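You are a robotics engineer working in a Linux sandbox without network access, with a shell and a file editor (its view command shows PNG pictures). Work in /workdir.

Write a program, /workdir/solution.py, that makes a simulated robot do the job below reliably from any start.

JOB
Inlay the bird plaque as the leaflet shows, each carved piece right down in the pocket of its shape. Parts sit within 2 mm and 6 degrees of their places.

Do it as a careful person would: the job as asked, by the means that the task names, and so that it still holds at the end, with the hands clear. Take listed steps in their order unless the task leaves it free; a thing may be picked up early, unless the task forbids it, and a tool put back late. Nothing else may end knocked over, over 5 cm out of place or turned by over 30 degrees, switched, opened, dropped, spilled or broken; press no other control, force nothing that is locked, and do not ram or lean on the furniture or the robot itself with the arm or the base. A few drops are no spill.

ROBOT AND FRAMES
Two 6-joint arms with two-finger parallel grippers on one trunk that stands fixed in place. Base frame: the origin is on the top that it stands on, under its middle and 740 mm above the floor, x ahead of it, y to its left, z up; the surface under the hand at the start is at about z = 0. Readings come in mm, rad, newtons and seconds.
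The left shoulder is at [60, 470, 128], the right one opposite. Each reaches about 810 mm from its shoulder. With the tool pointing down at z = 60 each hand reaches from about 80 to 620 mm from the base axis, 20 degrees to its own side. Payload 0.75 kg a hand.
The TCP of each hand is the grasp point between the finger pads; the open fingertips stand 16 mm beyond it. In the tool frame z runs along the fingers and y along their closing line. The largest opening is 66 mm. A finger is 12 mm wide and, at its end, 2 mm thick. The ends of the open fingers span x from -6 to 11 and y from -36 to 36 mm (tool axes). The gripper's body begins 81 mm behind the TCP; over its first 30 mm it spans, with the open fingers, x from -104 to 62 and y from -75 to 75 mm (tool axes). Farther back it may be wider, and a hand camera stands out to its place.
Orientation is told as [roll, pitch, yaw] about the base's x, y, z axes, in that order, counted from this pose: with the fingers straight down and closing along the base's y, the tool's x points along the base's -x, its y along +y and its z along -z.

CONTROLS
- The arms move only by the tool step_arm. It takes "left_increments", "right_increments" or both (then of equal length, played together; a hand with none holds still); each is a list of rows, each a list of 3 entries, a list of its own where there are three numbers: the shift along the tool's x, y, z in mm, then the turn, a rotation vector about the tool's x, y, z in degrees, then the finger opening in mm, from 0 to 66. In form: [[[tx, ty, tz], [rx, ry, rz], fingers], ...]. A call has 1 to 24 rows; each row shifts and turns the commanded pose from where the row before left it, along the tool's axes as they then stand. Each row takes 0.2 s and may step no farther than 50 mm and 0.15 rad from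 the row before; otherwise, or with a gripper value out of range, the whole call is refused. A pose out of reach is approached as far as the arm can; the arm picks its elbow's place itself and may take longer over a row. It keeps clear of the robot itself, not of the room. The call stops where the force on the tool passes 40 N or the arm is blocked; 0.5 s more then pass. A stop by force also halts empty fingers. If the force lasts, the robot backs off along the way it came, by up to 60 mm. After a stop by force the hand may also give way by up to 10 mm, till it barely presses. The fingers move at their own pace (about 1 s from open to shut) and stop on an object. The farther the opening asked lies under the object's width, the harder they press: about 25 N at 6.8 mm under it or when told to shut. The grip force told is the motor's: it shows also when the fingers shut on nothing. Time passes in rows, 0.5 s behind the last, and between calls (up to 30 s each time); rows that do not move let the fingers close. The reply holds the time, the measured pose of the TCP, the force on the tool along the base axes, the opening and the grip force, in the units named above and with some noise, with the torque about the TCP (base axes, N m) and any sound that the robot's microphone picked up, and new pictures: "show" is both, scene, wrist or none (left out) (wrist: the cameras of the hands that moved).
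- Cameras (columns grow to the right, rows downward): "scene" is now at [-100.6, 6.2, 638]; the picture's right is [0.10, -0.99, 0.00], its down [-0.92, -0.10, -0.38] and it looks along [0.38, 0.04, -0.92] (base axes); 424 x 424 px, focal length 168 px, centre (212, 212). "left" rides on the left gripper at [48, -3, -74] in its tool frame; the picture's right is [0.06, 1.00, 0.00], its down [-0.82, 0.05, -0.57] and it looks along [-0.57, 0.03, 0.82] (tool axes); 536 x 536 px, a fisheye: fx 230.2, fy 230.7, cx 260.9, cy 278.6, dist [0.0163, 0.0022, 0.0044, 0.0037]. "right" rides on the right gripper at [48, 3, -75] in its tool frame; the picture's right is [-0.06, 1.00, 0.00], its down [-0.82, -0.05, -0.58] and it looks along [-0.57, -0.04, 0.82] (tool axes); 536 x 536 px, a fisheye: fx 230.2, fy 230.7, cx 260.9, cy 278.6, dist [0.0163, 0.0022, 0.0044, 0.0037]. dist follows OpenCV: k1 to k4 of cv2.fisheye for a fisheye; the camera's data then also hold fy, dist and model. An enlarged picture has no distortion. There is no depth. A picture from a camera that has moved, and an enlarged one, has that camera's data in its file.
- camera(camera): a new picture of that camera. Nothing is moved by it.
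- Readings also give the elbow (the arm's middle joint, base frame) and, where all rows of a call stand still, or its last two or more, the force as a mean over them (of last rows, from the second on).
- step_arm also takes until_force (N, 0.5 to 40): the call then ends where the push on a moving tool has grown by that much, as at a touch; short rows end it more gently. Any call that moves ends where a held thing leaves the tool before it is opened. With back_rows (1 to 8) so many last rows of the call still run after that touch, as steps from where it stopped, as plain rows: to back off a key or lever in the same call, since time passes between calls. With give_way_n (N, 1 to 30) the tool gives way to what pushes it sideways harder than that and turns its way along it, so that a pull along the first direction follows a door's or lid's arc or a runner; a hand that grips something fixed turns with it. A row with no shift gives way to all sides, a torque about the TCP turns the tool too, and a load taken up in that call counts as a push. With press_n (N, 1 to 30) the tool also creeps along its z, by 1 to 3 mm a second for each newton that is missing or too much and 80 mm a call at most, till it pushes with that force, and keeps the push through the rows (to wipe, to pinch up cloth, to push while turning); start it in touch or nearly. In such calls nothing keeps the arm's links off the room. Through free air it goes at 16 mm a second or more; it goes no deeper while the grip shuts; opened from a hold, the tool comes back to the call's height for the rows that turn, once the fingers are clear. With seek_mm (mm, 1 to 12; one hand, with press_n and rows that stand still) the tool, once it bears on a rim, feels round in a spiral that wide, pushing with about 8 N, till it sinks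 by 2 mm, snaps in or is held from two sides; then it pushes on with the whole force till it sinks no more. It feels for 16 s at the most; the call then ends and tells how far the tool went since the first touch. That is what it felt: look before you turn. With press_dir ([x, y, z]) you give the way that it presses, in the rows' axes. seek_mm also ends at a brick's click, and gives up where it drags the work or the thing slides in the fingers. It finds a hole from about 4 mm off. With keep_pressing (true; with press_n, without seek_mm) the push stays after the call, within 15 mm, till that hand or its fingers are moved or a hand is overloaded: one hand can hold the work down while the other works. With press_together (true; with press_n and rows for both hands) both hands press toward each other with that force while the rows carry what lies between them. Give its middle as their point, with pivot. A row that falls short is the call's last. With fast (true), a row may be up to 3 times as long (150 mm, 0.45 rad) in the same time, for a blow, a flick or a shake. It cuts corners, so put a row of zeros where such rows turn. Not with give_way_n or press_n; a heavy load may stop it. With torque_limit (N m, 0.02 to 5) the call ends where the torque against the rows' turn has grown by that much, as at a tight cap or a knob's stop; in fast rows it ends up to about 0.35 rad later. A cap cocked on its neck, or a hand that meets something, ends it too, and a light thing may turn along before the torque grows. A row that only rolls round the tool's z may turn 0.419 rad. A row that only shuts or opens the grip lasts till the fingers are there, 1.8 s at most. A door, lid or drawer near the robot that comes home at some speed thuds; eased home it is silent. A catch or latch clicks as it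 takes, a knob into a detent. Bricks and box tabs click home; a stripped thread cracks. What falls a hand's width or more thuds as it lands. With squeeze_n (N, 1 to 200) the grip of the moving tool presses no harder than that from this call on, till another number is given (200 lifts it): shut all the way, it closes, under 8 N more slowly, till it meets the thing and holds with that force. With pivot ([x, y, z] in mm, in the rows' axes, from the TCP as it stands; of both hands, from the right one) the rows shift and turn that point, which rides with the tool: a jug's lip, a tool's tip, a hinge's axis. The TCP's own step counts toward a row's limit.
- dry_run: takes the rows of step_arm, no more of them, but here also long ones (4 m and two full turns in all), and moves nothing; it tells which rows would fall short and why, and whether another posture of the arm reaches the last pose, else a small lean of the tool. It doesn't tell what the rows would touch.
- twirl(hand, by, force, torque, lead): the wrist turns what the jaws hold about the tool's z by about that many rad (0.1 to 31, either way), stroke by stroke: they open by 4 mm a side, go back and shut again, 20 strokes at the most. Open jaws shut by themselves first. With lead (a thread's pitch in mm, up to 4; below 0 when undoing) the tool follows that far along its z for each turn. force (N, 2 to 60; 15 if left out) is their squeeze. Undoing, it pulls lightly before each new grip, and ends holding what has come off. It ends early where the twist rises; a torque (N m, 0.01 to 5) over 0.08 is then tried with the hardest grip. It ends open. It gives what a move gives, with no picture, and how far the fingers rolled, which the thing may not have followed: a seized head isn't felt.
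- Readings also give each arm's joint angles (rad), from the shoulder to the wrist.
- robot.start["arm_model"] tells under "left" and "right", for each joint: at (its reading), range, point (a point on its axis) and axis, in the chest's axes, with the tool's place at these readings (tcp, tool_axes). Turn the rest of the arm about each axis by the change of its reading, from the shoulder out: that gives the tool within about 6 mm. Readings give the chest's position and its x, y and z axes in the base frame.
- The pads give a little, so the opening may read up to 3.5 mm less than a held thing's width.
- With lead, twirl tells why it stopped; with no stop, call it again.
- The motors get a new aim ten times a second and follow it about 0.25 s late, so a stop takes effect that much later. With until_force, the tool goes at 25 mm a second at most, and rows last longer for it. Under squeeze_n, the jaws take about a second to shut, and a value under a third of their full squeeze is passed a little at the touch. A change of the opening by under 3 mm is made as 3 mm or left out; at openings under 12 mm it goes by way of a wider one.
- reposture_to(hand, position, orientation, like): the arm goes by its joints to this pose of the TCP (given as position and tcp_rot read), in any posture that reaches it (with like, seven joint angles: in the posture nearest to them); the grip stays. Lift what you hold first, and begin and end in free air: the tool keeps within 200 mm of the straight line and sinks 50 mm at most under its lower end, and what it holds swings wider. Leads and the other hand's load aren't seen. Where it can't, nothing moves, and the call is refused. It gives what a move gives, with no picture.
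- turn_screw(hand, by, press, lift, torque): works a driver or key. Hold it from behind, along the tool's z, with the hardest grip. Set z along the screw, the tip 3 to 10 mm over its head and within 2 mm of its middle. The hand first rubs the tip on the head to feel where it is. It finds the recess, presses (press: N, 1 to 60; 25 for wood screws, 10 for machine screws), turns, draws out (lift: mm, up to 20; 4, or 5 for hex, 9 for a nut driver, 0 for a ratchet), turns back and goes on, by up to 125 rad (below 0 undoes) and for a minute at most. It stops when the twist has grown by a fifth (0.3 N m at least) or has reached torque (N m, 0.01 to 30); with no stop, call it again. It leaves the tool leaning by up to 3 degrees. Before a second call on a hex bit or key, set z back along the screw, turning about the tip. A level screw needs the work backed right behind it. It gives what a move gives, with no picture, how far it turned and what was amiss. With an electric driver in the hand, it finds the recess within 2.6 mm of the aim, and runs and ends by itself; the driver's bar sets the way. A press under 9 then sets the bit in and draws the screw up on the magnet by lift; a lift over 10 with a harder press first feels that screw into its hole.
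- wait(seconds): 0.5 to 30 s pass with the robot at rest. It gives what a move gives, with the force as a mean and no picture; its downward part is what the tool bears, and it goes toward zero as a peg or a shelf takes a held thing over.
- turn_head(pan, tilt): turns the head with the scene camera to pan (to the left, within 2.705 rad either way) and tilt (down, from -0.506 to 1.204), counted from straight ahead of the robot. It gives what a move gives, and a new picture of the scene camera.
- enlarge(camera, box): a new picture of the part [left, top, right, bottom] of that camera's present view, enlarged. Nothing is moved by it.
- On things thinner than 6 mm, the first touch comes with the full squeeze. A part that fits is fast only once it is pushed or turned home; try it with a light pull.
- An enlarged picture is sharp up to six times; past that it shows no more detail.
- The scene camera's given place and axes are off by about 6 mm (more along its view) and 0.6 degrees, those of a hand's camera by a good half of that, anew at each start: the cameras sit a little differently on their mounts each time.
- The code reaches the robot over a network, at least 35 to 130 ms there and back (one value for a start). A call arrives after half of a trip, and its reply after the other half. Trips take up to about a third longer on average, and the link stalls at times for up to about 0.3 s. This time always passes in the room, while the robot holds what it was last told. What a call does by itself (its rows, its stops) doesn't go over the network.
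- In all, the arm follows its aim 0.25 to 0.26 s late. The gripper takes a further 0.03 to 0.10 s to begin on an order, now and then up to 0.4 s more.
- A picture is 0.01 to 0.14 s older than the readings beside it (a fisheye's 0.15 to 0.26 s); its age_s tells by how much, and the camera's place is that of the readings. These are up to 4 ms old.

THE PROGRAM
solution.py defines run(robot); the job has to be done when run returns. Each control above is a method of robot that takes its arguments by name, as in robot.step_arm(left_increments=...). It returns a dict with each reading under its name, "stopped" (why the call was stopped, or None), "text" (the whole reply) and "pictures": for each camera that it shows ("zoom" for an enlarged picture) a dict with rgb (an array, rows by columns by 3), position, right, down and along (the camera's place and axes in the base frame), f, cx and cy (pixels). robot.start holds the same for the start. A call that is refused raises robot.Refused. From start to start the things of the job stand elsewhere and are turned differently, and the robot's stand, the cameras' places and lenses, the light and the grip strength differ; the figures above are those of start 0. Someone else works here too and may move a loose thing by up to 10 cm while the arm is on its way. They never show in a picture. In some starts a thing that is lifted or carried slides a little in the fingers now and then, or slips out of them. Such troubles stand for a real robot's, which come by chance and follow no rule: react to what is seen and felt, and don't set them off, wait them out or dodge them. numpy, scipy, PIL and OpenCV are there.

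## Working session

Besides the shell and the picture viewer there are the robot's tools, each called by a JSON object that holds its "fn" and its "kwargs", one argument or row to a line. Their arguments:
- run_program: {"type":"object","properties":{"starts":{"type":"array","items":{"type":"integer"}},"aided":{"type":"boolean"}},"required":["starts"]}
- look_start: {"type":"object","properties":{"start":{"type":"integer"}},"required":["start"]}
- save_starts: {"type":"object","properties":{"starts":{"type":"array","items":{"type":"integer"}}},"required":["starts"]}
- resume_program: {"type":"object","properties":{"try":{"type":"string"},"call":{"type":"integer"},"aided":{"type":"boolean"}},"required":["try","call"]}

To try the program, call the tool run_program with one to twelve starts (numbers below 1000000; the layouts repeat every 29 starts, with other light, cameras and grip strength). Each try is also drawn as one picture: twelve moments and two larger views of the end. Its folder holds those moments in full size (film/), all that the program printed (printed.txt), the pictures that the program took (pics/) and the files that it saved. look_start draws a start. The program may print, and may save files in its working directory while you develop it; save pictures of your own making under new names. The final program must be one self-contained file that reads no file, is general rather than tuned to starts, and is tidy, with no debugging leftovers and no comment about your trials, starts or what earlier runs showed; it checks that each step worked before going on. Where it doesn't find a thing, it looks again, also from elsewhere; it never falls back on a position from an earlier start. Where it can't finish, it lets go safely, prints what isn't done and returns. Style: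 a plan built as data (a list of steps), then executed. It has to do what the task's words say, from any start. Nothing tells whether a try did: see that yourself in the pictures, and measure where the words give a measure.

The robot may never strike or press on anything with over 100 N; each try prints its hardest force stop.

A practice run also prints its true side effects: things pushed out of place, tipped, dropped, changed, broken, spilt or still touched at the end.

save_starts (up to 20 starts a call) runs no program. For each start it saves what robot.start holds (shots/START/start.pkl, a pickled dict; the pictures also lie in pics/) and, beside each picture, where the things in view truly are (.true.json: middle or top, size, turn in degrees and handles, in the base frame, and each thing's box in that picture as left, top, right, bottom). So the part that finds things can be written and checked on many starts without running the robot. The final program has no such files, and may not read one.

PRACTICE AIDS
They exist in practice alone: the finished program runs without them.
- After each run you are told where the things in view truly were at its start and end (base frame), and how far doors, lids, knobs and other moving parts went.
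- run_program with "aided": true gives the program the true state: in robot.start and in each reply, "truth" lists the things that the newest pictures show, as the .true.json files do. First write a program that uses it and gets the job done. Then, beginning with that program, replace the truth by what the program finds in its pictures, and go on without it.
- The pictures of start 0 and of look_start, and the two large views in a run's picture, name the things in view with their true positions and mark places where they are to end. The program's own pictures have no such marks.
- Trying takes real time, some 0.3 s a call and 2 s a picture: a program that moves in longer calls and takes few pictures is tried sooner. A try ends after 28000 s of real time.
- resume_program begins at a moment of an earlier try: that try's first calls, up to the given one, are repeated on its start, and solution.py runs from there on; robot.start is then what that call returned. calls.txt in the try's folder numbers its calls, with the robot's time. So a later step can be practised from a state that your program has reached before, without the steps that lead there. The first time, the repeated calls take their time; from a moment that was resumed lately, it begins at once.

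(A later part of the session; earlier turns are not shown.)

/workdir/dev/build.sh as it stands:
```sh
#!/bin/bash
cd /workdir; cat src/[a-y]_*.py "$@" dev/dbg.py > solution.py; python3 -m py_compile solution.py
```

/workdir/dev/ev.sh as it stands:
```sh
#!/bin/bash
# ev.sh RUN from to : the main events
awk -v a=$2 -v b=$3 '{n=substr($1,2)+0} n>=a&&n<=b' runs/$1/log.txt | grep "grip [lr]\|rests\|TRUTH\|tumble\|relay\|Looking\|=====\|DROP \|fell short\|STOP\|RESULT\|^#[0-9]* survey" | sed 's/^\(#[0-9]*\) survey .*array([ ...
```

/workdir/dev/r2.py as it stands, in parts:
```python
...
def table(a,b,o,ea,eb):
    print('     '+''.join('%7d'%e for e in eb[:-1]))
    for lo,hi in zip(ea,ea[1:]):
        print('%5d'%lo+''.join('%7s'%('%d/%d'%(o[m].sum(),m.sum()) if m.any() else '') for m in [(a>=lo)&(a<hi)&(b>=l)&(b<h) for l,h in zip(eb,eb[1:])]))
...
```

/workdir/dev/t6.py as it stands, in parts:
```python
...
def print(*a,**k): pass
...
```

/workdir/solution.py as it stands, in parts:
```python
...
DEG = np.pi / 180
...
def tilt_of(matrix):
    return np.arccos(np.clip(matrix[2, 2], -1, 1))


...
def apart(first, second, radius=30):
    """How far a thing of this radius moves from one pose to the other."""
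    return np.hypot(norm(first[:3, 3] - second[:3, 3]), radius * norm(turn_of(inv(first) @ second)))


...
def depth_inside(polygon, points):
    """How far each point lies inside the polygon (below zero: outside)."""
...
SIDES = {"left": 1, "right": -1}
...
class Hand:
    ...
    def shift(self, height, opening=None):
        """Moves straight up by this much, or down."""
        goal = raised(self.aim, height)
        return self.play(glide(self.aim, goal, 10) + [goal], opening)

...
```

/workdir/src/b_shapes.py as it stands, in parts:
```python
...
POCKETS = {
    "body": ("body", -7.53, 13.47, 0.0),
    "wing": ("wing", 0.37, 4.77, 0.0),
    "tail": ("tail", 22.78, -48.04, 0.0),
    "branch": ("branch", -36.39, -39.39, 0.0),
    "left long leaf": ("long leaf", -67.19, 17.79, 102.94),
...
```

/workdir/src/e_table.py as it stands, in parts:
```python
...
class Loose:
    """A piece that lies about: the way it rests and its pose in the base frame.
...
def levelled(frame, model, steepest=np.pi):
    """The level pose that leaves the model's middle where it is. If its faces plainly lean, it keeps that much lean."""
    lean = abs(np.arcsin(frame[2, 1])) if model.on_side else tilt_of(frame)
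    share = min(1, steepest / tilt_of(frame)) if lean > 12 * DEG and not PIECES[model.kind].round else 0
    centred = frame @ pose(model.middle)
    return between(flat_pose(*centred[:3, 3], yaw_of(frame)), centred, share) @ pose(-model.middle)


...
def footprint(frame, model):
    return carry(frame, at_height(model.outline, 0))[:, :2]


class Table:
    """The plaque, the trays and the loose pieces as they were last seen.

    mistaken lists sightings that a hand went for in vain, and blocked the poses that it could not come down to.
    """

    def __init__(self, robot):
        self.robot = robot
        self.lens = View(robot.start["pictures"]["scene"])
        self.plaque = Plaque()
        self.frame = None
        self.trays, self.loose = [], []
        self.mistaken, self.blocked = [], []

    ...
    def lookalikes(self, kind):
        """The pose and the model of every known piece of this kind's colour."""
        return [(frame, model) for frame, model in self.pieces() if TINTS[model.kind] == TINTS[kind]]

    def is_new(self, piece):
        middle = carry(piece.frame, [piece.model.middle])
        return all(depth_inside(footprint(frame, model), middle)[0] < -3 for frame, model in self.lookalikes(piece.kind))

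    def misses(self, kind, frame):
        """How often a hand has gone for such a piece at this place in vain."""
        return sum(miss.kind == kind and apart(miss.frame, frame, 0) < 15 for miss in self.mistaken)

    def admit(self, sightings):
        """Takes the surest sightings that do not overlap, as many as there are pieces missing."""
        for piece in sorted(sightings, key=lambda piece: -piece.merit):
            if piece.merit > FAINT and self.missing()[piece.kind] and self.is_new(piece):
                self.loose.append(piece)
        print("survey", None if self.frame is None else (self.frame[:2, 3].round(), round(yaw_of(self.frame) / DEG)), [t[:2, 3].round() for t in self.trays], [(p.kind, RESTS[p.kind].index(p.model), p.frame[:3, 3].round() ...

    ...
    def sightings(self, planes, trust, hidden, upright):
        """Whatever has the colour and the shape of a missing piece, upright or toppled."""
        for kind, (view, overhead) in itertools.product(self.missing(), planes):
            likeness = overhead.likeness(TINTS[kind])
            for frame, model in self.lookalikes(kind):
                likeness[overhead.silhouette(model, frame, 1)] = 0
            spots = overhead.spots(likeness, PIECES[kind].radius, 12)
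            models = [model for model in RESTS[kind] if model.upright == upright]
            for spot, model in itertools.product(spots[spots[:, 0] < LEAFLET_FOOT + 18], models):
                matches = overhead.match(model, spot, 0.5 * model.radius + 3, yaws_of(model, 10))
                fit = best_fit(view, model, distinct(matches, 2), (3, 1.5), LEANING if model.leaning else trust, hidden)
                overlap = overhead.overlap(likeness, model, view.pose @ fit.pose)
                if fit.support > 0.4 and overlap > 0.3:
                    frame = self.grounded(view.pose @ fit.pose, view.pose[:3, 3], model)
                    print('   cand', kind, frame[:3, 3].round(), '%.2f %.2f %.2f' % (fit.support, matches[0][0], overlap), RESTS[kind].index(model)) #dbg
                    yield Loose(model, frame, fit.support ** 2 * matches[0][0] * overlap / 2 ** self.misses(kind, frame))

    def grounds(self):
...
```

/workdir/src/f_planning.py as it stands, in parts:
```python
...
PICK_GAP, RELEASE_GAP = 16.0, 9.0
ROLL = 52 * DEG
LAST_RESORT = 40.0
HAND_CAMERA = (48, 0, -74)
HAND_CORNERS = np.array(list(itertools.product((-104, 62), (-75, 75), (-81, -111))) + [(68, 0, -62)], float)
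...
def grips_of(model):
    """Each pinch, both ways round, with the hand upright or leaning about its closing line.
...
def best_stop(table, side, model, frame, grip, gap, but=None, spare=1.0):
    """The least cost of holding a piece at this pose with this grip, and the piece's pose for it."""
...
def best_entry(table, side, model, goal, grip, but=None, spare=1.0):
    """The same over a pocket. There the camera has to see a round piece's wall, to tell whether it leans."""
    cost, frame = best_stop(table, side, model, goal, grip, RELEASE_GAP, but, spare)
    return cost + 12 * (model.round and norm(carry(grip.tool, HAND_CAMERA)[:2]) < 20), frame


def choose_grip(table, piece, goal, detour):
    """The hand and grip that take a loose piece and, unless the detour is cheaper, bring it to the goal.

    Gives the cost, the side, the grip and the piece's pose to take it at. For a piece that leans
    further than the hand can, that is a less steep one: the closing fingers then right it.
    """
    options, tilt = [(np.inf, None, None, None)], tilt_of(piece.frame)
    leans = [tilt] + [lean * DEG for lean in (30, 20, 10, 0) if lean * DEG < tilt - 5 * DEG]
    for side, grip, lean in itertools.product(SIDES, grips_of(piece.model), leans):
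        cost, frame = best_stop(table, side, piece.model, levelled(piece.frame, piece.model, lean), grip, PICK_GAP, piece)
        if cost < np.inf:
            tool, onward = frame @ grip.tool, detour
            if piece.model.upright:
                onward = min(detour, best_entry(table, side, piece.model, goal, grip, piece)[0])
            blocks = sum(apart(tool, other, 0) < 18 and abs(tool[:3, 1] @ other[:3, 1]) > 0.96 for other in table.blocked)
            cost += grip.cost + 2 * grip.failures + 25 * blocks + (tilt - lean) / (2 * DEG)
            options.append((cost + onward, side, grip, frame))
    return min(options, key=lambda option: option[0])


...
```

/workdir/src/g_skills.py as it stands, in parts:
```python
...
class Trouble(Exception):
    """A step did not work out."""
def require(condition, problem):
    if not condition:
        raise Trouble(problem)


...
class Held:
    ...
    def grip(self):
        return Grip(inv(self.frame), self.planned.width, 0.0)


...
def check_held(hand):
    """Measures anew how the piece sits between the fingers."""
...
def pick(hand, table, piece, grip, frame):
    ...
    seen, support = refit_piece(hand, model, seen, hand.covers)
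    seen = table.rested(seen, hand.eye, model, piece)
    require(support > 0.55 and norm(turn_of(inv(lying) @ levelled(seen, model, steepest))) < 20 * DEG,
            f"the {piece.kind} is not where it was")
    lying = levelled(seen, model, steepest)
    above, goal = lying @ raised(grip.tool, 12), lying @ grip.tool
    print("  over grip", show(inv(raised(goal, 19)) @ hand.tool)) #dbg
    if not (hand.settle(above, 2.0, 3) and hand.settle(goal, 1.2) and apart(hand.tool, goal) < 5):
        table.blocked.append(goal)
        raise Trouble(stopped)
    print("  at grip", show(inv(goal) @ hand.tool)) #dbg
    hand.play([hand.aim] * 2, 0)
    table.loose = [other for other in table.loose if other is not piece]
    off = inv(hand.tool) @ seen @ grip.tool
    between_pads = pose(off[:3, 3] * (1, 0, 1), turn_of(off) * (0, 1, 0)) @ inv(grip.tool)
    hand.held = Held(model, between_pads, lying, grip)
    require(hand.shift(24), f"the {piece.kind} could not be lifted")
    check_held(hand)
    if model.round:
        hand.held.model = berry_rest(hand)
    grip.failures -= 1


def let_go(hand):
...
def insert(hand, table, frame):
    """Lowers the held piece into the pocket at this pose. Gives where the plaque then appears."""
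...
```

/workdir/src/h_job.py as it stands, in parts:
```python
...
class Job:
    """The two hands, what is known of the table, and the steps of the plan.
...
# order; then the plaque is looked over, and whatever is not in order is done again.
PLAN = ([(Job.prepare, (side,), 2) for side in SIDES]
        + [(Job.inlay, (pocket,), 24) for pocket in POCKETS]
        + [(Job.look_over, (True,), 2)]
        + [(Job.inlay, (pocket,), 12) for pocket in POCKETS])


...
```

View /workdir/pics/m.png

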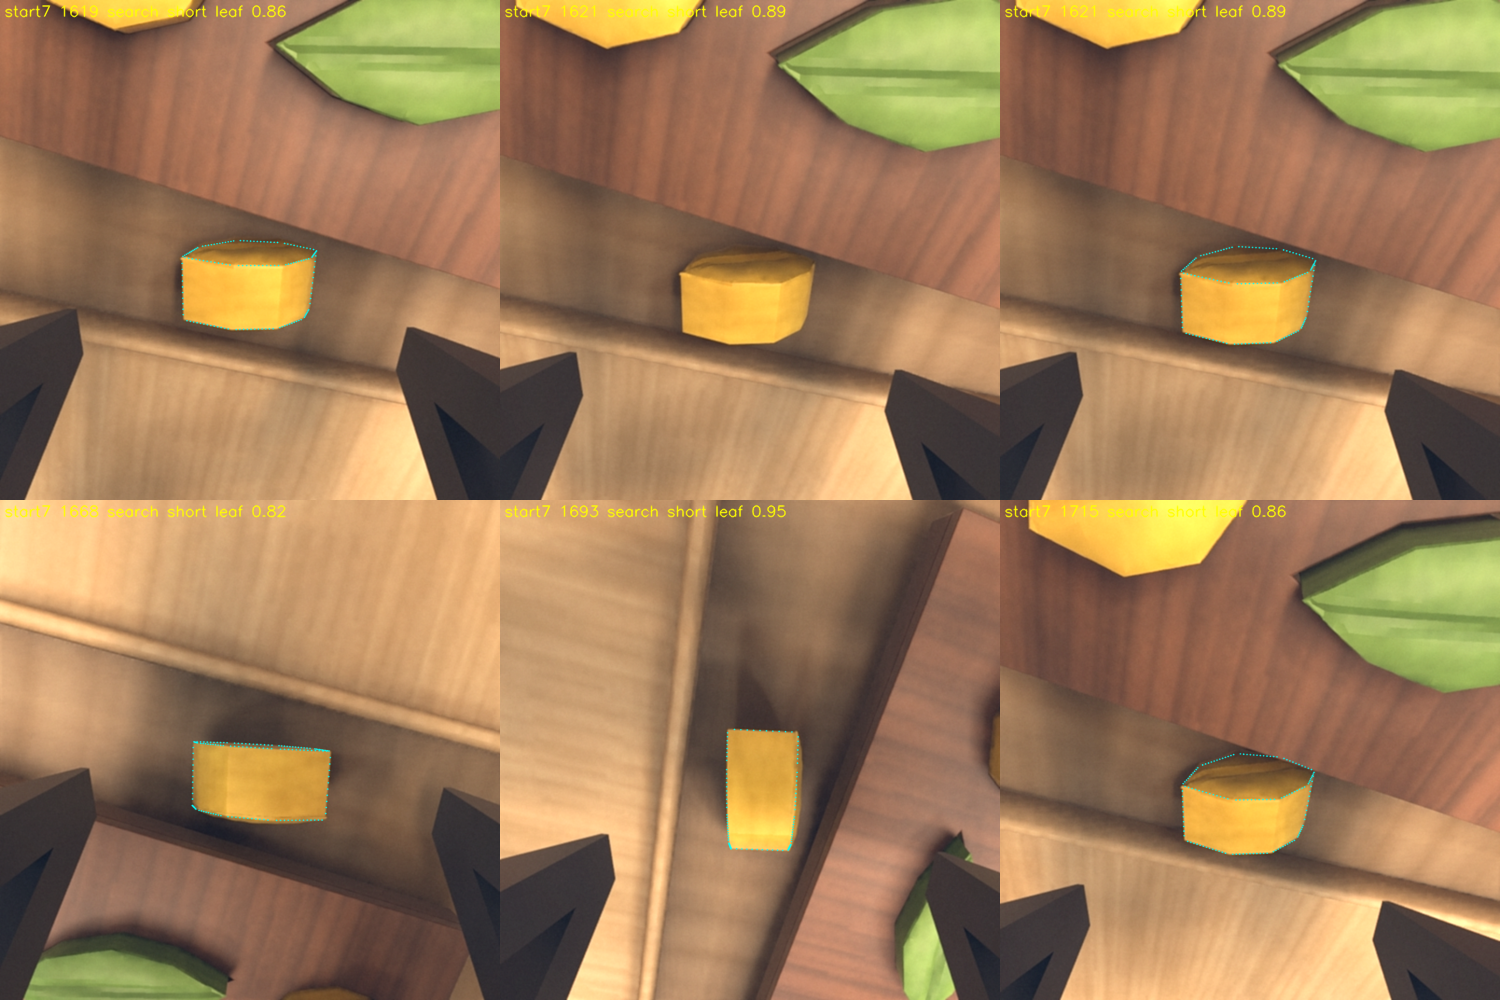

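```bash
cd /workdir && dev/ev.sh 029_start7 1889 2000 | cut -c1-200 | head -40; echo; dev/ev.sh 029_start10 860 1140 | cut -c1-200 | head -120
```

```text
#1889 survey (array([368.,  36.]), -93) [array([352., 311.]), array([ 356., -260.])] [] Counter({'short leaf': 1})
#1889 survey (array([368.,  36.]), -93) [array([352., 311.]), array([ 356., -260.])] [('short leaf', 2, [440.0, 161.0, 0.0], 0.3)] Counter()
#1889  grip left 20.9 30 width 36 at [440. 161.   0.] short leaf 2
#1891   rests 2 -> 2 tilt 1
#1891   TRUTH [(4, 90, [437.0, 160.0, 12.0])] 
#1898 Looking again: the short leaf is not between the fingers.
#1916 survey (array([368.,  36.]), -93) [array([352., 311.]), array([ 356., -260.])] [] Counter({'short leaf': 1})
#1916 survey (array([368.,  36.]), -93) [array([352., 311.]), array([ 356., -260.])] [('short leaf', 2, [445.0, 161.0, 0.0], 0.29)] Counter()
#1916  grip left 21.3 0 width 17 at [445. 161.   0.] short leaf 2
#1918   rests 2 -> 2 tilt 1
#1918   TRUTH [(3, 90, [442.0, 161.0, 12.0])] 
#1930   tumble cost 1.4
#1930  tumble [300. 300.  14.]
#1942 ===== upper berry
#1942 ===== lower berry

#860 RESULT lower short leaf [-0.62 0.38 0.26 | 1.4 -0.4 0.1] 0.96 t 954.6
#860 ===== upper berry
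#860  grip left -0.4 0 width 18 at [259. 212.   6.] berry 0
#862   rests 0 -> 0 tilt 0
#862   TRUTH [(2, 0, [260.0, 214.0, 15.0])] 
#879 DROP berry
#879 Looking again: DROPPED berry.
#884 survey (array([295.,  18.]), 22) [array([355., 299.]), array([ 353., -263.])] [('berry', 0, [237.0, 347.0, 6.0], 0.41)] Counter({'berry': 1})
#884 survey (array([295.,  18.]), 22) [array([355., 299.]), array([ 353., -263.])] [('berry', 0, [237.0, 347.0, 6.0], 0.41), ('berry', 2, [282.0, 95.0
#884  grip left 8.1 0 width 17 at [282.  95.  24.] berry 2
#886   rests 2 -> 2 tilt 34
#886   TRUTH [(5, 58, [286.0, 97.0, 30.0])] 
#886  grip left 8.2 0 width 17 at [285.  98.  24.] berry 2
#888   rests 2 -> 2 tilt 34
#888   TRUTH [(1, 58, [286.0, 97.0, 30.0])] 
#899 The left hand fell short: stopped in row 4 (left hand): the held thing left the tool; the commanded pose is now the measured one.
#899 Looking again: the berry could not be lifted.
#904 survey (array([295.,  18.]), 22) [array([355., 299.]), array([ 353., -263.])] [('berry', 0, [237.0, 347.0, 6.0], 0.41)] Counter({'berry': 1})
#904 survey (array([295.,  18.]), 22) [array([355., 299.]), array([ 353., -263.])] [('berry', 0, [237.0, 347.0, 6.0], 0.41), ('berry', 2, [282.0, 95.0
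#904  grip left 8.3 0 width 17 at [282.  95.  24.] berry 2
#906   rests 2 -> 2 tilt 44
#906   TRUTH [(5, 50, [286.0, 97.0, 30.0])] 
#906  grip left 8.2 0 width 17 at [284.  95.  24.] berry 2
#908   rests 2 -> 2 tilt 43
#908   TRUTH [(3, 50, [286.0, 97.0, 30.0])] 
#917 The left hand fell short: stopped in row 4 (left hand): the held thing left the tool; the commanded pose is now the measured one.
#917 Looking again: the berry could not be lifted.
#922 survey (array([295.,  18.]), 22) [array([355., 299.]), array([ 353., -263.])] [('berry', 0, [237.0, 347.0, 6.0], 0.41)] Counter({'berry': 1})
#922 survey (array([295.,  18.]), 22) [array([355., 299.]), array([ 353., -263.])] [('berry', 0, [237.0, 347.0, 6.0], 0.41), ('berry', 2, [282.0, 95.0
#922  grip left 8.8 10 width 17 at [282.  95.  24.] berry 2
#924   TRUTH [(5, 53, [286.0, 97.0, 30.0])] NONE
#924 Looking again: the berry is not where it was.
#929 survey (array([295.,  18.]), 22) [array([355., 299.]), array([ 353., -263.])] [('berry', 0, [237.0, 347.0, 6.0], 0.41)] Counter({'berry': 1})
#929 survey (array([295.,  18.]), 22) [array([355., 299.]), array([ 353., -263.])] [('berry', 0, [237.0, 347.0, 6.0], 0.41), ('berry', 2, [282.0, 95.0
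#929  grip left 8.8 10 width 17 at [282.  95.  24.] berry 2
#931   rests 2 -> 2 tilt 39
#931   TRUTH [(5, 53, [286.0, 97.0, 30.0])] 
#931  grip left 8.9 10 width 17 at [285.  97.  24.] berry 2
#934   rests 2 -> 2 tilt 42
#934   TRUTH [(1, 53, [286.0, 97.0, 30.0])] 
#944 The left hand fell short: stopped in row 4 (left hand): the held thing left the tool; the commanded pose is now the measured one.
#944 Looking again: the berry could not be lifted.
#949 survey (array([295.,  18.]), 22) [array([355., 299.]), array([ 353., -263.])] [('berry', 0, [237.0, 347.0, 6.0], 0.41)] Counter({'berry': 1})
#949 survey (array([295.,  18.]), 22) [array([355., 299.]), array([ 353., -263.])] [('berry', 0, [237.0, 347.0, 6.0], 0.41), ('berry', 2, [282.0, 95.0
#949  grip left 8.8 10 width 17 at [282.  95.  24.] berry 2
#951   rests 2 -> 2 tilt 35
#951   TRUTH [(5, 55, [286.0, 97.0, 30.0])] 
#951  grip left 8.9 10 width 17 at [285.  98.  24.] berry 2
#953   rests 2 -> 2 tilt 36
#953   TRUTH [(1, 55, [286.0, 97.0, 30.0])] 
#963 The left hand fell short: stopped in row 4 (left hand): the held thing left the tool; the commanded pose is now the measured one.
#963 Looking again: the berry could not be lifted.
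#968 survey (array([295.,  18.]), 22) [array([355., 299.]), array([ 353., -263.])] [('berry', 0, [237.0, 347.0, 6.0], 0.41)] Counter({'berry': 1})
#968 survey (array([295.,  18.]), 22) [array([355., 299.]), array([ 353., -263.])] [('berry', 0, [237.0, 347.0, 6.0], 0.41), ('berry', 2, [282.0, 95.0
#968  grip left 8.8 10 width 17 at [282.  95.  24.] berry 2
#970   rests 2 -> 2 tilt 39
#970   TRUTH [(5, 53, [286.0, 97.0, 30.0])] 
#970  grip left 8.9 10 width 17 at [285.  97.  24.] berry 2
#972   TRUTH [(1, 53, [286.0, 97.0, 30.0])] NONE
#972 Looking again: the berry is not where it was.
#977 survey (array([295.,  18.]), 22) [array([355., 299.]), array([ 353., -263.])] [('berry', 0, [237.0, 347.0, 6.0], 0.4)] Counter({'berry': 1})
#977 survey (array([295.,  18.]), 22) [array([355., 299.]), array([ 353., -263.])] [('berry', 0, [237.0, 347.0, 6.0], 0.4), ('berry', 2, [281.0, 95.0,
#977  grip left 10.1 0 width 17 at [281.  95.  24.] berry 2
#979   rests 2 -> 2 tilt 42
#979   TRUTH [(5, 53, [286.0, 97.0, 30.0])] 
#979  grip left 10.2 0 width 17 at [285.  97.  24.] berry 2
#981   rests 2 -> 2 tilt 38
#981   TRUTH [(1, 53, [286.0, 97.0, 30.0])] 
#994 The left hand fell short: stopped in row 4 (left hand): the held thing left the tool; the commanded pose is now the measured one.
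#994 Looking again: the berry could not be lifted.
#999 survey (array([295.,  18.]), 22) [array([355., 299.]), array([ 353., -263.])] [('berry', 0, [237.0, 347.0, 6.0], 0.41)] Counter({'berry': 1})
#999 survey (array([295.,  18.]), 22) [array([355., 299.]), array([ 353., -263.])] [('berry', 0, [237.0, 347.0, 6.0], 0.41), ('berry', 2, [282.0, 95.0
#999  grip left 10.1 0 width 17 at [282.  95.  24.] berry 2
#1001   TRUTH [(5, 53, [286.0, 97.0, 30.0])] NONE
#1001 Looking again: the berry is not where it was.
#1006 survey (array([295.,  18.]), 22) [array([355., 299.]), array([ 353., -263.])] [('berry', 0, [237.0, 347.0, 6.0], 0.41)] Counter({'berry': 1})
#1006 survey (array([295.,  18.]), 22) [array([355., 299.]), array([ 353., -263.])] [('berry', 0, [237.0, 347.0, 6.0], 0.41)] Counter({'berry': 1})
#1006  grip left 0.3 10 width 18 at [237. 347.   6.] berry 0
#1008   rests 0 -> 0 tilt 1
#1008   TRUTH [(4, 0, [237.0, 351.0, 15.0])] 
#1030 Looking again: the berry does not show between the fingers.
#1049 survey (array([295.,  18.]), 22) [array([355., 299.]), array([ 353., -263.])] [('berry', 0, [241.0, 343.0, 6.0], 0.4)] Counter({'berry': 1})
#1049 survey (array([295.,  18.]), 22) [array([355., 299.]), array([ 353., -263.])] [('berry', 0, [241.0, 343.0, 6.0], 0.4)] Counter({'berry': 1})
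#1049  grip left 0.2 10 width 18 at [241. 343.   6.] berry 0
#1051   rests 0 -> 0 tilt 1
#1051   TRUTH [(4, 0, [242.0, 347.0, 15.0])] 
#1106 Looking again: something is in the berry's way.
#1107 The left hand fell short: out of reach.
#1114 The left hand fell short: out of reach.
#1118 survey (array([295.,  17.]), 23) [array([355., 299.]), array([ 353., -263.])] [('berry', 0, [259.0, 157.0, 0.0], 0.21)] Counter({'berry': 1})
#1118 survey (array([295.,  17.]), 23) [array([355., 299.]), array([ 353., -263.])] [('berry', 0, [259.0, 157.0, 0.0], 0.21), ('berry', 2, [289.0, 66.
#1118  grip left 0.2 10 width 18 at [259. 157.   0.] berry 0
#1120   rests 0 -> 2 tilt 1
#1120   TRUTH [(3, 90, [262.0, 158.0, 9.0])] 
#1120  grip left 15.5 0 width 18 at [261. 158.   0.] berry 2
#1122   rests 2 -> 2 tilt 1
#1122   TRUTH [(1, 90, [262.0, 158.0, 9.0])] 
#1134   tumble cost 1.1
#1134  tumble [300. 270.  13.]
```

```bash
cd /workdir && cp -r src src_v6 && cat dev/ed.py && python3 - <<'E'
import sys; sys.path.insert(0,'dev')
def sub(f,a,b):
    s=open('src/'+f).read(); assert s.count(a)==1,(f,a,s.count(a)); open('src/'+f,'w').write(s.replace(a,b))
sub('e_table.py','''    mistaken lists sightings that a hand went for in vain, and blocked the poses that it could not come down to.
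''','''    mistaken lists sightings that a hand went for in vain, and setbacks the tool's poses
    at which a grasp failed, each with the cost of trying it again.
''')
sub('e_table.py','self.mistaken, self.blocked = [], []','self.mistaken, self.setbacks = [], []')
sub('e_table.py','''    """The level pose that leaves the model's middle where it is. If its faces plainly lean, it keeps that much lean."""''',
 '''    """The level pose that leaves the model's middle where it is; a plain lean is kept, up to the steepest."""''')
sub('e_table.py','''        return all(depth_inside(footprint(frame, model), middle)[0] < -3 for frame, model in self.lookalikes(piece.kind))
''','''        return all(depth_inside(footprint(*known), middle)[0] < -3 for known in self.lookalikes(piece.kind))
''')
sub('e_table.py','''    def admit(self, sightings):''','''    def retry_cost(self, tool):
        """What speaks against closing the fingers at this pose, after the grasps that failed like it."""
        return sum(cost for failed, cost in self.setbacks
                   if apart(tool, failed, 0) < 18 and abs(tool[:3, 1] @ failed[:3, 1]) > 0.96)

    def admit(self, sightings):''')
sub('e_table.py','''                    yield Loose(model, frame, fit.support ** 2 * matches[0][0] * overlap / 2 ** self.misses(kind, frame))
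''','''                    merit = fit.support ** 2 * matches[0][0] * overlap
                    yield Loose(model, frame, merit / 2 ** self.misses(kind, frame))
''')
sub('f_planning.py','''        cost, frame = best_stop(table, side, piece.model, levelled(piece.frame, piece.model, lean), grip, PICK_GAP, piece)
        if cost < np.inf:
            tool, onward = frame @ grip.tool, detour
            if piece.model.upright:
                onward = min(detour, best_entry(table, side, piece.model, goal, grip, piece)[0])
            blocks = sum(apart(tool, other, 0) < 18 and abs(tool[:3, 1] @ other[:3, 1]) > 0.96 for other in table.blocked)
            cost += grip.cost + 2 * grip.failures + 25 * blocks + (tilt - lean) / (2 * DEG)
''','''        cost, frame = best_stop(table, side, model, levelled(piece.frame, model, lean), grip, PICK_GAP, piece)
        if cost < np.inf:
            onward = min(detour, best_entry(table, side, model, goal, grip, piece)[0]) if model.upright else detour
            cost += grip.cost + 2 * grip.failures + table.retry_cost(frame @ grip.tool) + (tilt - lean) / (2 * DEG)
''')
sub('f_planning.py','''    options, tilt = [(np.inf, None, None, None)], tilt_of(piece.frame)
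''','''    model, tilt = piece.model, tilt_of(piece.frame)
    options = [(np.inf, None, None, None)]
''')
sub('f_planning.py','itertools.product(SIDES, grips_of(piece.model), leans)','itertools.product(SIDES, grips_of(model), leans)')
sub('g_skills.py','''        table.blocked.append(goal)
        raise Trouble(stopped)
''','''        table.setbacks.append((goal, BLOCKED))
        raise Trouble(stopped)
''')
sub('g_skills.py','''    require(hand.shift(24), f"the {piece.kind} could not be lifted")
    check_held(hand)
''','''    try:
        require(hand.shift(24), f"the {piece.kind} could not be lifted")
        check_held(hand)
    except Trouble:
        table.setbacks.append((goal, SLIPPED))
        raise
''')
sub('f_planning.py','LAST_RESORT = 40.0\n','''# Costs of a poor pinch, of a place where the hand was held up, and of one where the piece got away.
LAST_RESORT, BLOCKED, SLIPPED = 40.0, 25.0, 6.0
''')
sub('h_job.py','''PLAN = ([(Job.prepare, (side,), 2) for side in SIDES]
        + [(Job.inlay, (pocket,), 24) for pocket in POCKETS]
        + [(Job.look_over, (True,), 2)]
        + [(Job.inlay, (pocket,), 12) for pocket in POCKETS])
''','''INLAYS = [(Job.inlay, (pocket,), 24) for pocket in POCKETS]
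PLAN = [(Job.prepare, (side,), 2) for side in SIDES] + INLAYS + [(Job.look_over, (True,), 2)] + INLAYS
''')
E
dev/final.sh; awk 'length>120{print FILENAME": "FNR": "length}' solution.py; python3 -m pyflakes solution.py 2>&1 | head; python3 - <<'E'
import ast,re,collections
s=open('/workdir/solution.py').read(); t=ast.parse(s)
names=collections.Counter(re.findall(r'[A-Za-z_]\w*',s))
for n in ast.walk(t):
    if isinstance(n,(ast.FunctionDef,ast.ClassDef)) and names[n.name]<2: print('unused',n.name)
    if isinstance(n,ast.Name) and isinstance(n.ctx,ast.Store) and names[n.id]<2: print('unused',n.id)
    if isinstance(n,ast.Attribute) and isinstance(n.ctx,ast.Store) and names[n.attr]<2: print('unused attr',n.attr)
    if isinstance(n,ast.alias) and names[(n.asname or n.name).split('.')[0]]<2: print('unused import',n.name)
E
sed -n 220,330p src/b_shapes.py
```

```text
def sub(path, old, new):
    path='/workdir/'+path; s=open(path).read(); assert s.count(old)==1,(path,old,s.count(old)); open(path,'w').write(s.replace(old,new))
def between(path,a,b,new):
    p='/workdir/'+path; s=open(p).read(); i=s.index(a); j=s.index(b,i) if b else len(s); open(p,'w').write(s[:i]+new+s[j:])
1865 solution.py
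python3.13: No module named pyflakes
unused __getitem__
unused __len__
    height = PLAQUE_HEIGHT
    radius = 150.0

    def __init__(self):
        self.filled, self.doubtful = {}, set()
        self.far = Edges.around(self.outline, PLAQUE_HEIGHT, 2.5, -PALER)
        self.near = Edges.around(self.outline, PLAQUE_HEIGHT, 2.5, BRIGHTER)
        self.outlines = {name: pocket_outline(name) for name in POCKETS if name != "wing"}
        self.rims = {name: Edges.around(outline, PLAQUE_HEIGHT, 1.5, PALER)
                     for name, outline in self.outlines.items()}

    @property
    def inlaid(self):
        return {name: frame for name, frame in self.filled.items() if name not in self.doubtful}

    def empty(self, pocket):
        """Notes that this pocket has no piece; the wing's pocket goes with the body."""
        for name in (pocket, "wing") if pocket == "body" else (pocket,):
            self.filled.pop(name, None)
            self.doubtful.discard(name)

    def edges(self, eye):
        """The border, the rims of the pale floors and the tops of inlaid pieces, as far as they show."""
        floor = PLAQUE_HEIGHT - POCKET_DEPTH
        parts = [self.far[self.far.facing(eye) < 0], self.near[self.near.facing(eye) > 0.04]]
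        for name, rim in self.rims.items():
            if name not in self.filled:
                near = rim[rim.facing(eye) >= 0]
                far = rim[rim.facing(eye) < 0].moved(pose((0, 0, -POCKET_DEPTH)))
                for edges, z in ((near, floor), (far, PLAQUE_HEIGHT)):
                    parts.append(edges[depth_inside(self.outlines[name], sight_at(edges.inward(1), eye, z)) > 0.8])
        edges = Edges.join(parts)
        parts = [edges[~self.hides(edges.points, eye)]]
        for name, frame in self.inlaid.items():
            top = PIECES[kind_of(name)].top(carry(inv(frame), eye), 0.2).moved(frame)
            parts.append(top[~self.hides(top.points, eye, but=name)])
        return Edges.join(parts)

    def hides(self, points, eye, but=None):
        """Which points lie behind inlaid pieces."""
        hidden = np.zeros(len(points), bool)
        for name, frame in self.filled.items():
            if name != but:
                into = inv(frame)
                hidden |= PIECES[kind_of(name)].hides(carry(into, points), carry(into, eye), 1.5)
        return hidden

    def cover(self, pocket, frame):
        """Tells which points of a pocket's piece are sunk or behind others, with the plaque at this pose.

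        The pose and the points are in a camera's frame.
        """
        into, rim = inv(frame), seat(pocket)[2, 3] + POCKET_DEPTH + 0.7
        return lambda points: (carry(into, points)[:, 2] < rim) | self.hides(carry(into, points), into[:3, 3], pocket)

    def place_of(self, pocket):
        """Where a piece belongs; the wing goes by where the body has come to lie."""
        return self.filled["body"] @ inv(seat("body")) @ seat("wing") if pocket == "wing" else seat(pocket)


class Tray:
    """A shallow wooden tray, known by its rim."""

    outline = np.array([(-145, -130), (145, -130), (145, 130), (-145, 130)], float)
    height = 15.0
    radius = 195.0
    middle = np.array([0, 0, height])
    rim = Edges.around(inset(outline, 2.5), height - 3, 6.0)

    def edges(self, eye):
        return self.rim


class Fingers:
    """The fingertips as the hand's camera sees them, in the tool's frame."""

    TIP = np.array([3.4, 0.0, 16.6])
    PROFILE = np.array([(14.7, 10.3, -10), (8.45, 1.9, 16.6), (8.45, 0.3, 16.6), (-1.6, 0.3, 16.6), (-9.4, 0.3, -30)])
    KNUCKLE = np.array([21.5, 0.0, -37.5])
    middle = TIP

    def __init__(self, opening):
        self.opening = opening
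        self.profiles = {side: (self.PROFILE + (0, opening / 2, 0)) * (1, side, 1) for side in (1, -1)}

    def edges(self, eye):
        return Edges.join([Edges.line(start, end, count, -side * BRIGHTER) for side, profile in self.profiles.items()
                           for start, end, count in zip(profile, profile[1:], (20, 2, 10, 24))])

    def hides(self, points, eye, margin=1.0):
        sights = unit(points - eye)
        by_knuckles = sights @ np.cross((0, 1, 0), self.KNUCKLE - eye) < 0
        hidden = np.zeros(len(points), bool)
        for side, profile in self.profiles.items():
            normals = side * unit(np.cross(profile[:-1] - eye, profile[1:] - eye))
            outer, _, end, inner = (sights @ normals.T < margin / norm(self.TIP - eye)).T
            hidden |= (points[:, 1] * side > self.opening / 2 + 0.5) & (outer | by_knuckles) & end & inner
        return hidden
```

```bash
cd /workdir && dev/build.sh && cat /tmp/m.py | head -40; cat /tmp/g.py; df -h /workdir | tail -1
```

```text
import numpy as np, re, sys
sys.path.insert(0,'/workdir')
T={
89:"343 28 -77|355 38 28 -77|349 28 41 -77|301 -6 28 -77|295 53 27 -85|317 -50 27 143|346 98 27 -62|417 -20 27 -111|399 108 27 -42|365 -38 27 -157|255 76 27 49|264 22 27 0|423 25 27 0",
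93:"313 35 -82|327 45 28 -82|319 35 41 -82|269 4 28 -82|269 63 27 -90|322 104 27 -66|384 -19 27 -116|280 -41 27 138|376 111 27 -47|331 -32 27 -162|230 91 27 43|234 35 27 0|394 26 27 0",
101:"350 32 -81|364 42 28 -81|357 32 41 -81|306 1 28 -81|305 61 27 -89|358 101 27 -65|422 -21 27 -116|318 -45 27 139|368 -35 27 -161|412 108 27 -46|266 86 27 44|271 32 27 0|431 24 27 0",
102:"342 24 -20|339 40 28 -20|344 30 41 -20|348 -28 28 -20|295 -1 27 -28|285 65 27 -5|422 61 27 -54|393 -41 27 -160|305 116 27 15|409 8 27 -100|254 -22 27 105|304 -45 27 0|387 91 27 0",
105:"320 11 -82|333 21 28 -82|325 12 41 -82|276 -20 28 -82|275 39 27 -90|328 80 27 -66|390 -43 27 -117|288 -65 27 138|382 86 27 -47|337 -57 27 -162|237 66 27 43|240 11 27 0|400 2 27 0",
108:"293 30 -107|309 33 28 -107|298 28 41 -107|240 21 28 -107|265 75 27 -115|231 -24 27 113|333 -49 27 -142|331 89 27 -92|382 71 27 -73|242 116 27 19|279 -39 27 173|222 65 27 0|362 -12 27 0",
111:"359 13 -14|355 30 28 -14|361 20 41 -13|371 -38 28 -13|315 -17 27 -22|298 47 27 1|435 59 27 -48|416 -45 27 -155|313 100 27 21|429 4 27 -94|276 -43 27 111|329 -60 27 0|397 84 27 0",
112:"346 9 -177|354 -6 28 -177|345 2 41 -178|319 56 28 -177|379 51 27 175|273 49 27 43|286 -55 27 148|414 -6 27 -162|415 -61 27 -143|277 -2 27 103|409 86 27 -52|354 87 27 0|329 -70 27 0",
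115:"343 24 -95|358 30 28 -95|348 23 41 -95|293 5 28 -96|306 63 27 -103|399 -45 27 -130|293 -41 27 125|367 89 27 -81|422 83 27 -62|344 -46 27 -176|275 98 27 30|266 43 27 0|418 -3 27 0",
116:"318 22 -77|331 33 28 -77|324 23 41 -77|277 -13 28 -77|271 47 27 -86|321 91 27 -62|392 -26 27 -112|292 -56 27 143|375 103 27 -43|341 -44 27 -158|231 71 27 48|240 16 27 0|398 19 27 0"}
import final_v1 as S
names=list(S.POCKETS); kinds=["body","wing","tail","branch"]+["long leaf"]*3+["short leaf"]*3+["berry"]*2
rel={}
for st,t in T.items():
    r=[list(map(float,x.split())) for x in t.split('|')]; px,py,pa=r[0]
    for k,(x,y,z,a) in zip(kinds,r[1:]):
        c,s=np.cos(np.radians(pa)),np.sin(np.radians(pa)); u=(c*(x-px)+s*(y-py), -s*(x-px)+c*(y-py))
        n=min((n for n in names if S.kind_of(n)==k),key=lambda n:np.hypot(u[0]-S.POCKETS[n][1],u[1]-S.POCKETS[n][2]))
        rel.setdefault(n,[]).append((*u,z,(a-pa+180)%360-180))
for n,v in rel.items():
    v=np.array(v); m=v.mean(0)
    print(f"{n:18}",len(v),m.round(1),S.POCKETS[n][1:],'max dev mm %.1f'%np.hypot(*(v-m)[:,:2].T).max(),'' if 'berry' in n else 'deg %.1f'%np.abs(v-m)[:,3].max(), set(v[:,2]))
import glob, cv2, numpy as np
ims=[]
for s in (89,93,101,102,105,108,111,112,115,116):
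    f=sorted(glob.glob(f'/workdir/runs/025_start{s}/pics/*_zoom.png'),key=lambda p:int(p.split('/')[-1].split('_')[0]))[-1]
    im=cv2.resize(cv2.imread(f),(380,380),interpolation=cv2.INTER_AREA); cv2.putText(im,str(s),(5,20),0,0.7,(0,255,255),2); ims.append(im)
ims+= [np.zeros_like(ims[0])]*2
cv2.imwrite('/workdir/pics/ends025.png',np.vstack([np.hstack(ims[i:i+4]) for i in (0,4,8)]))
/dev/vda        252G   12G   70G  14% /
```

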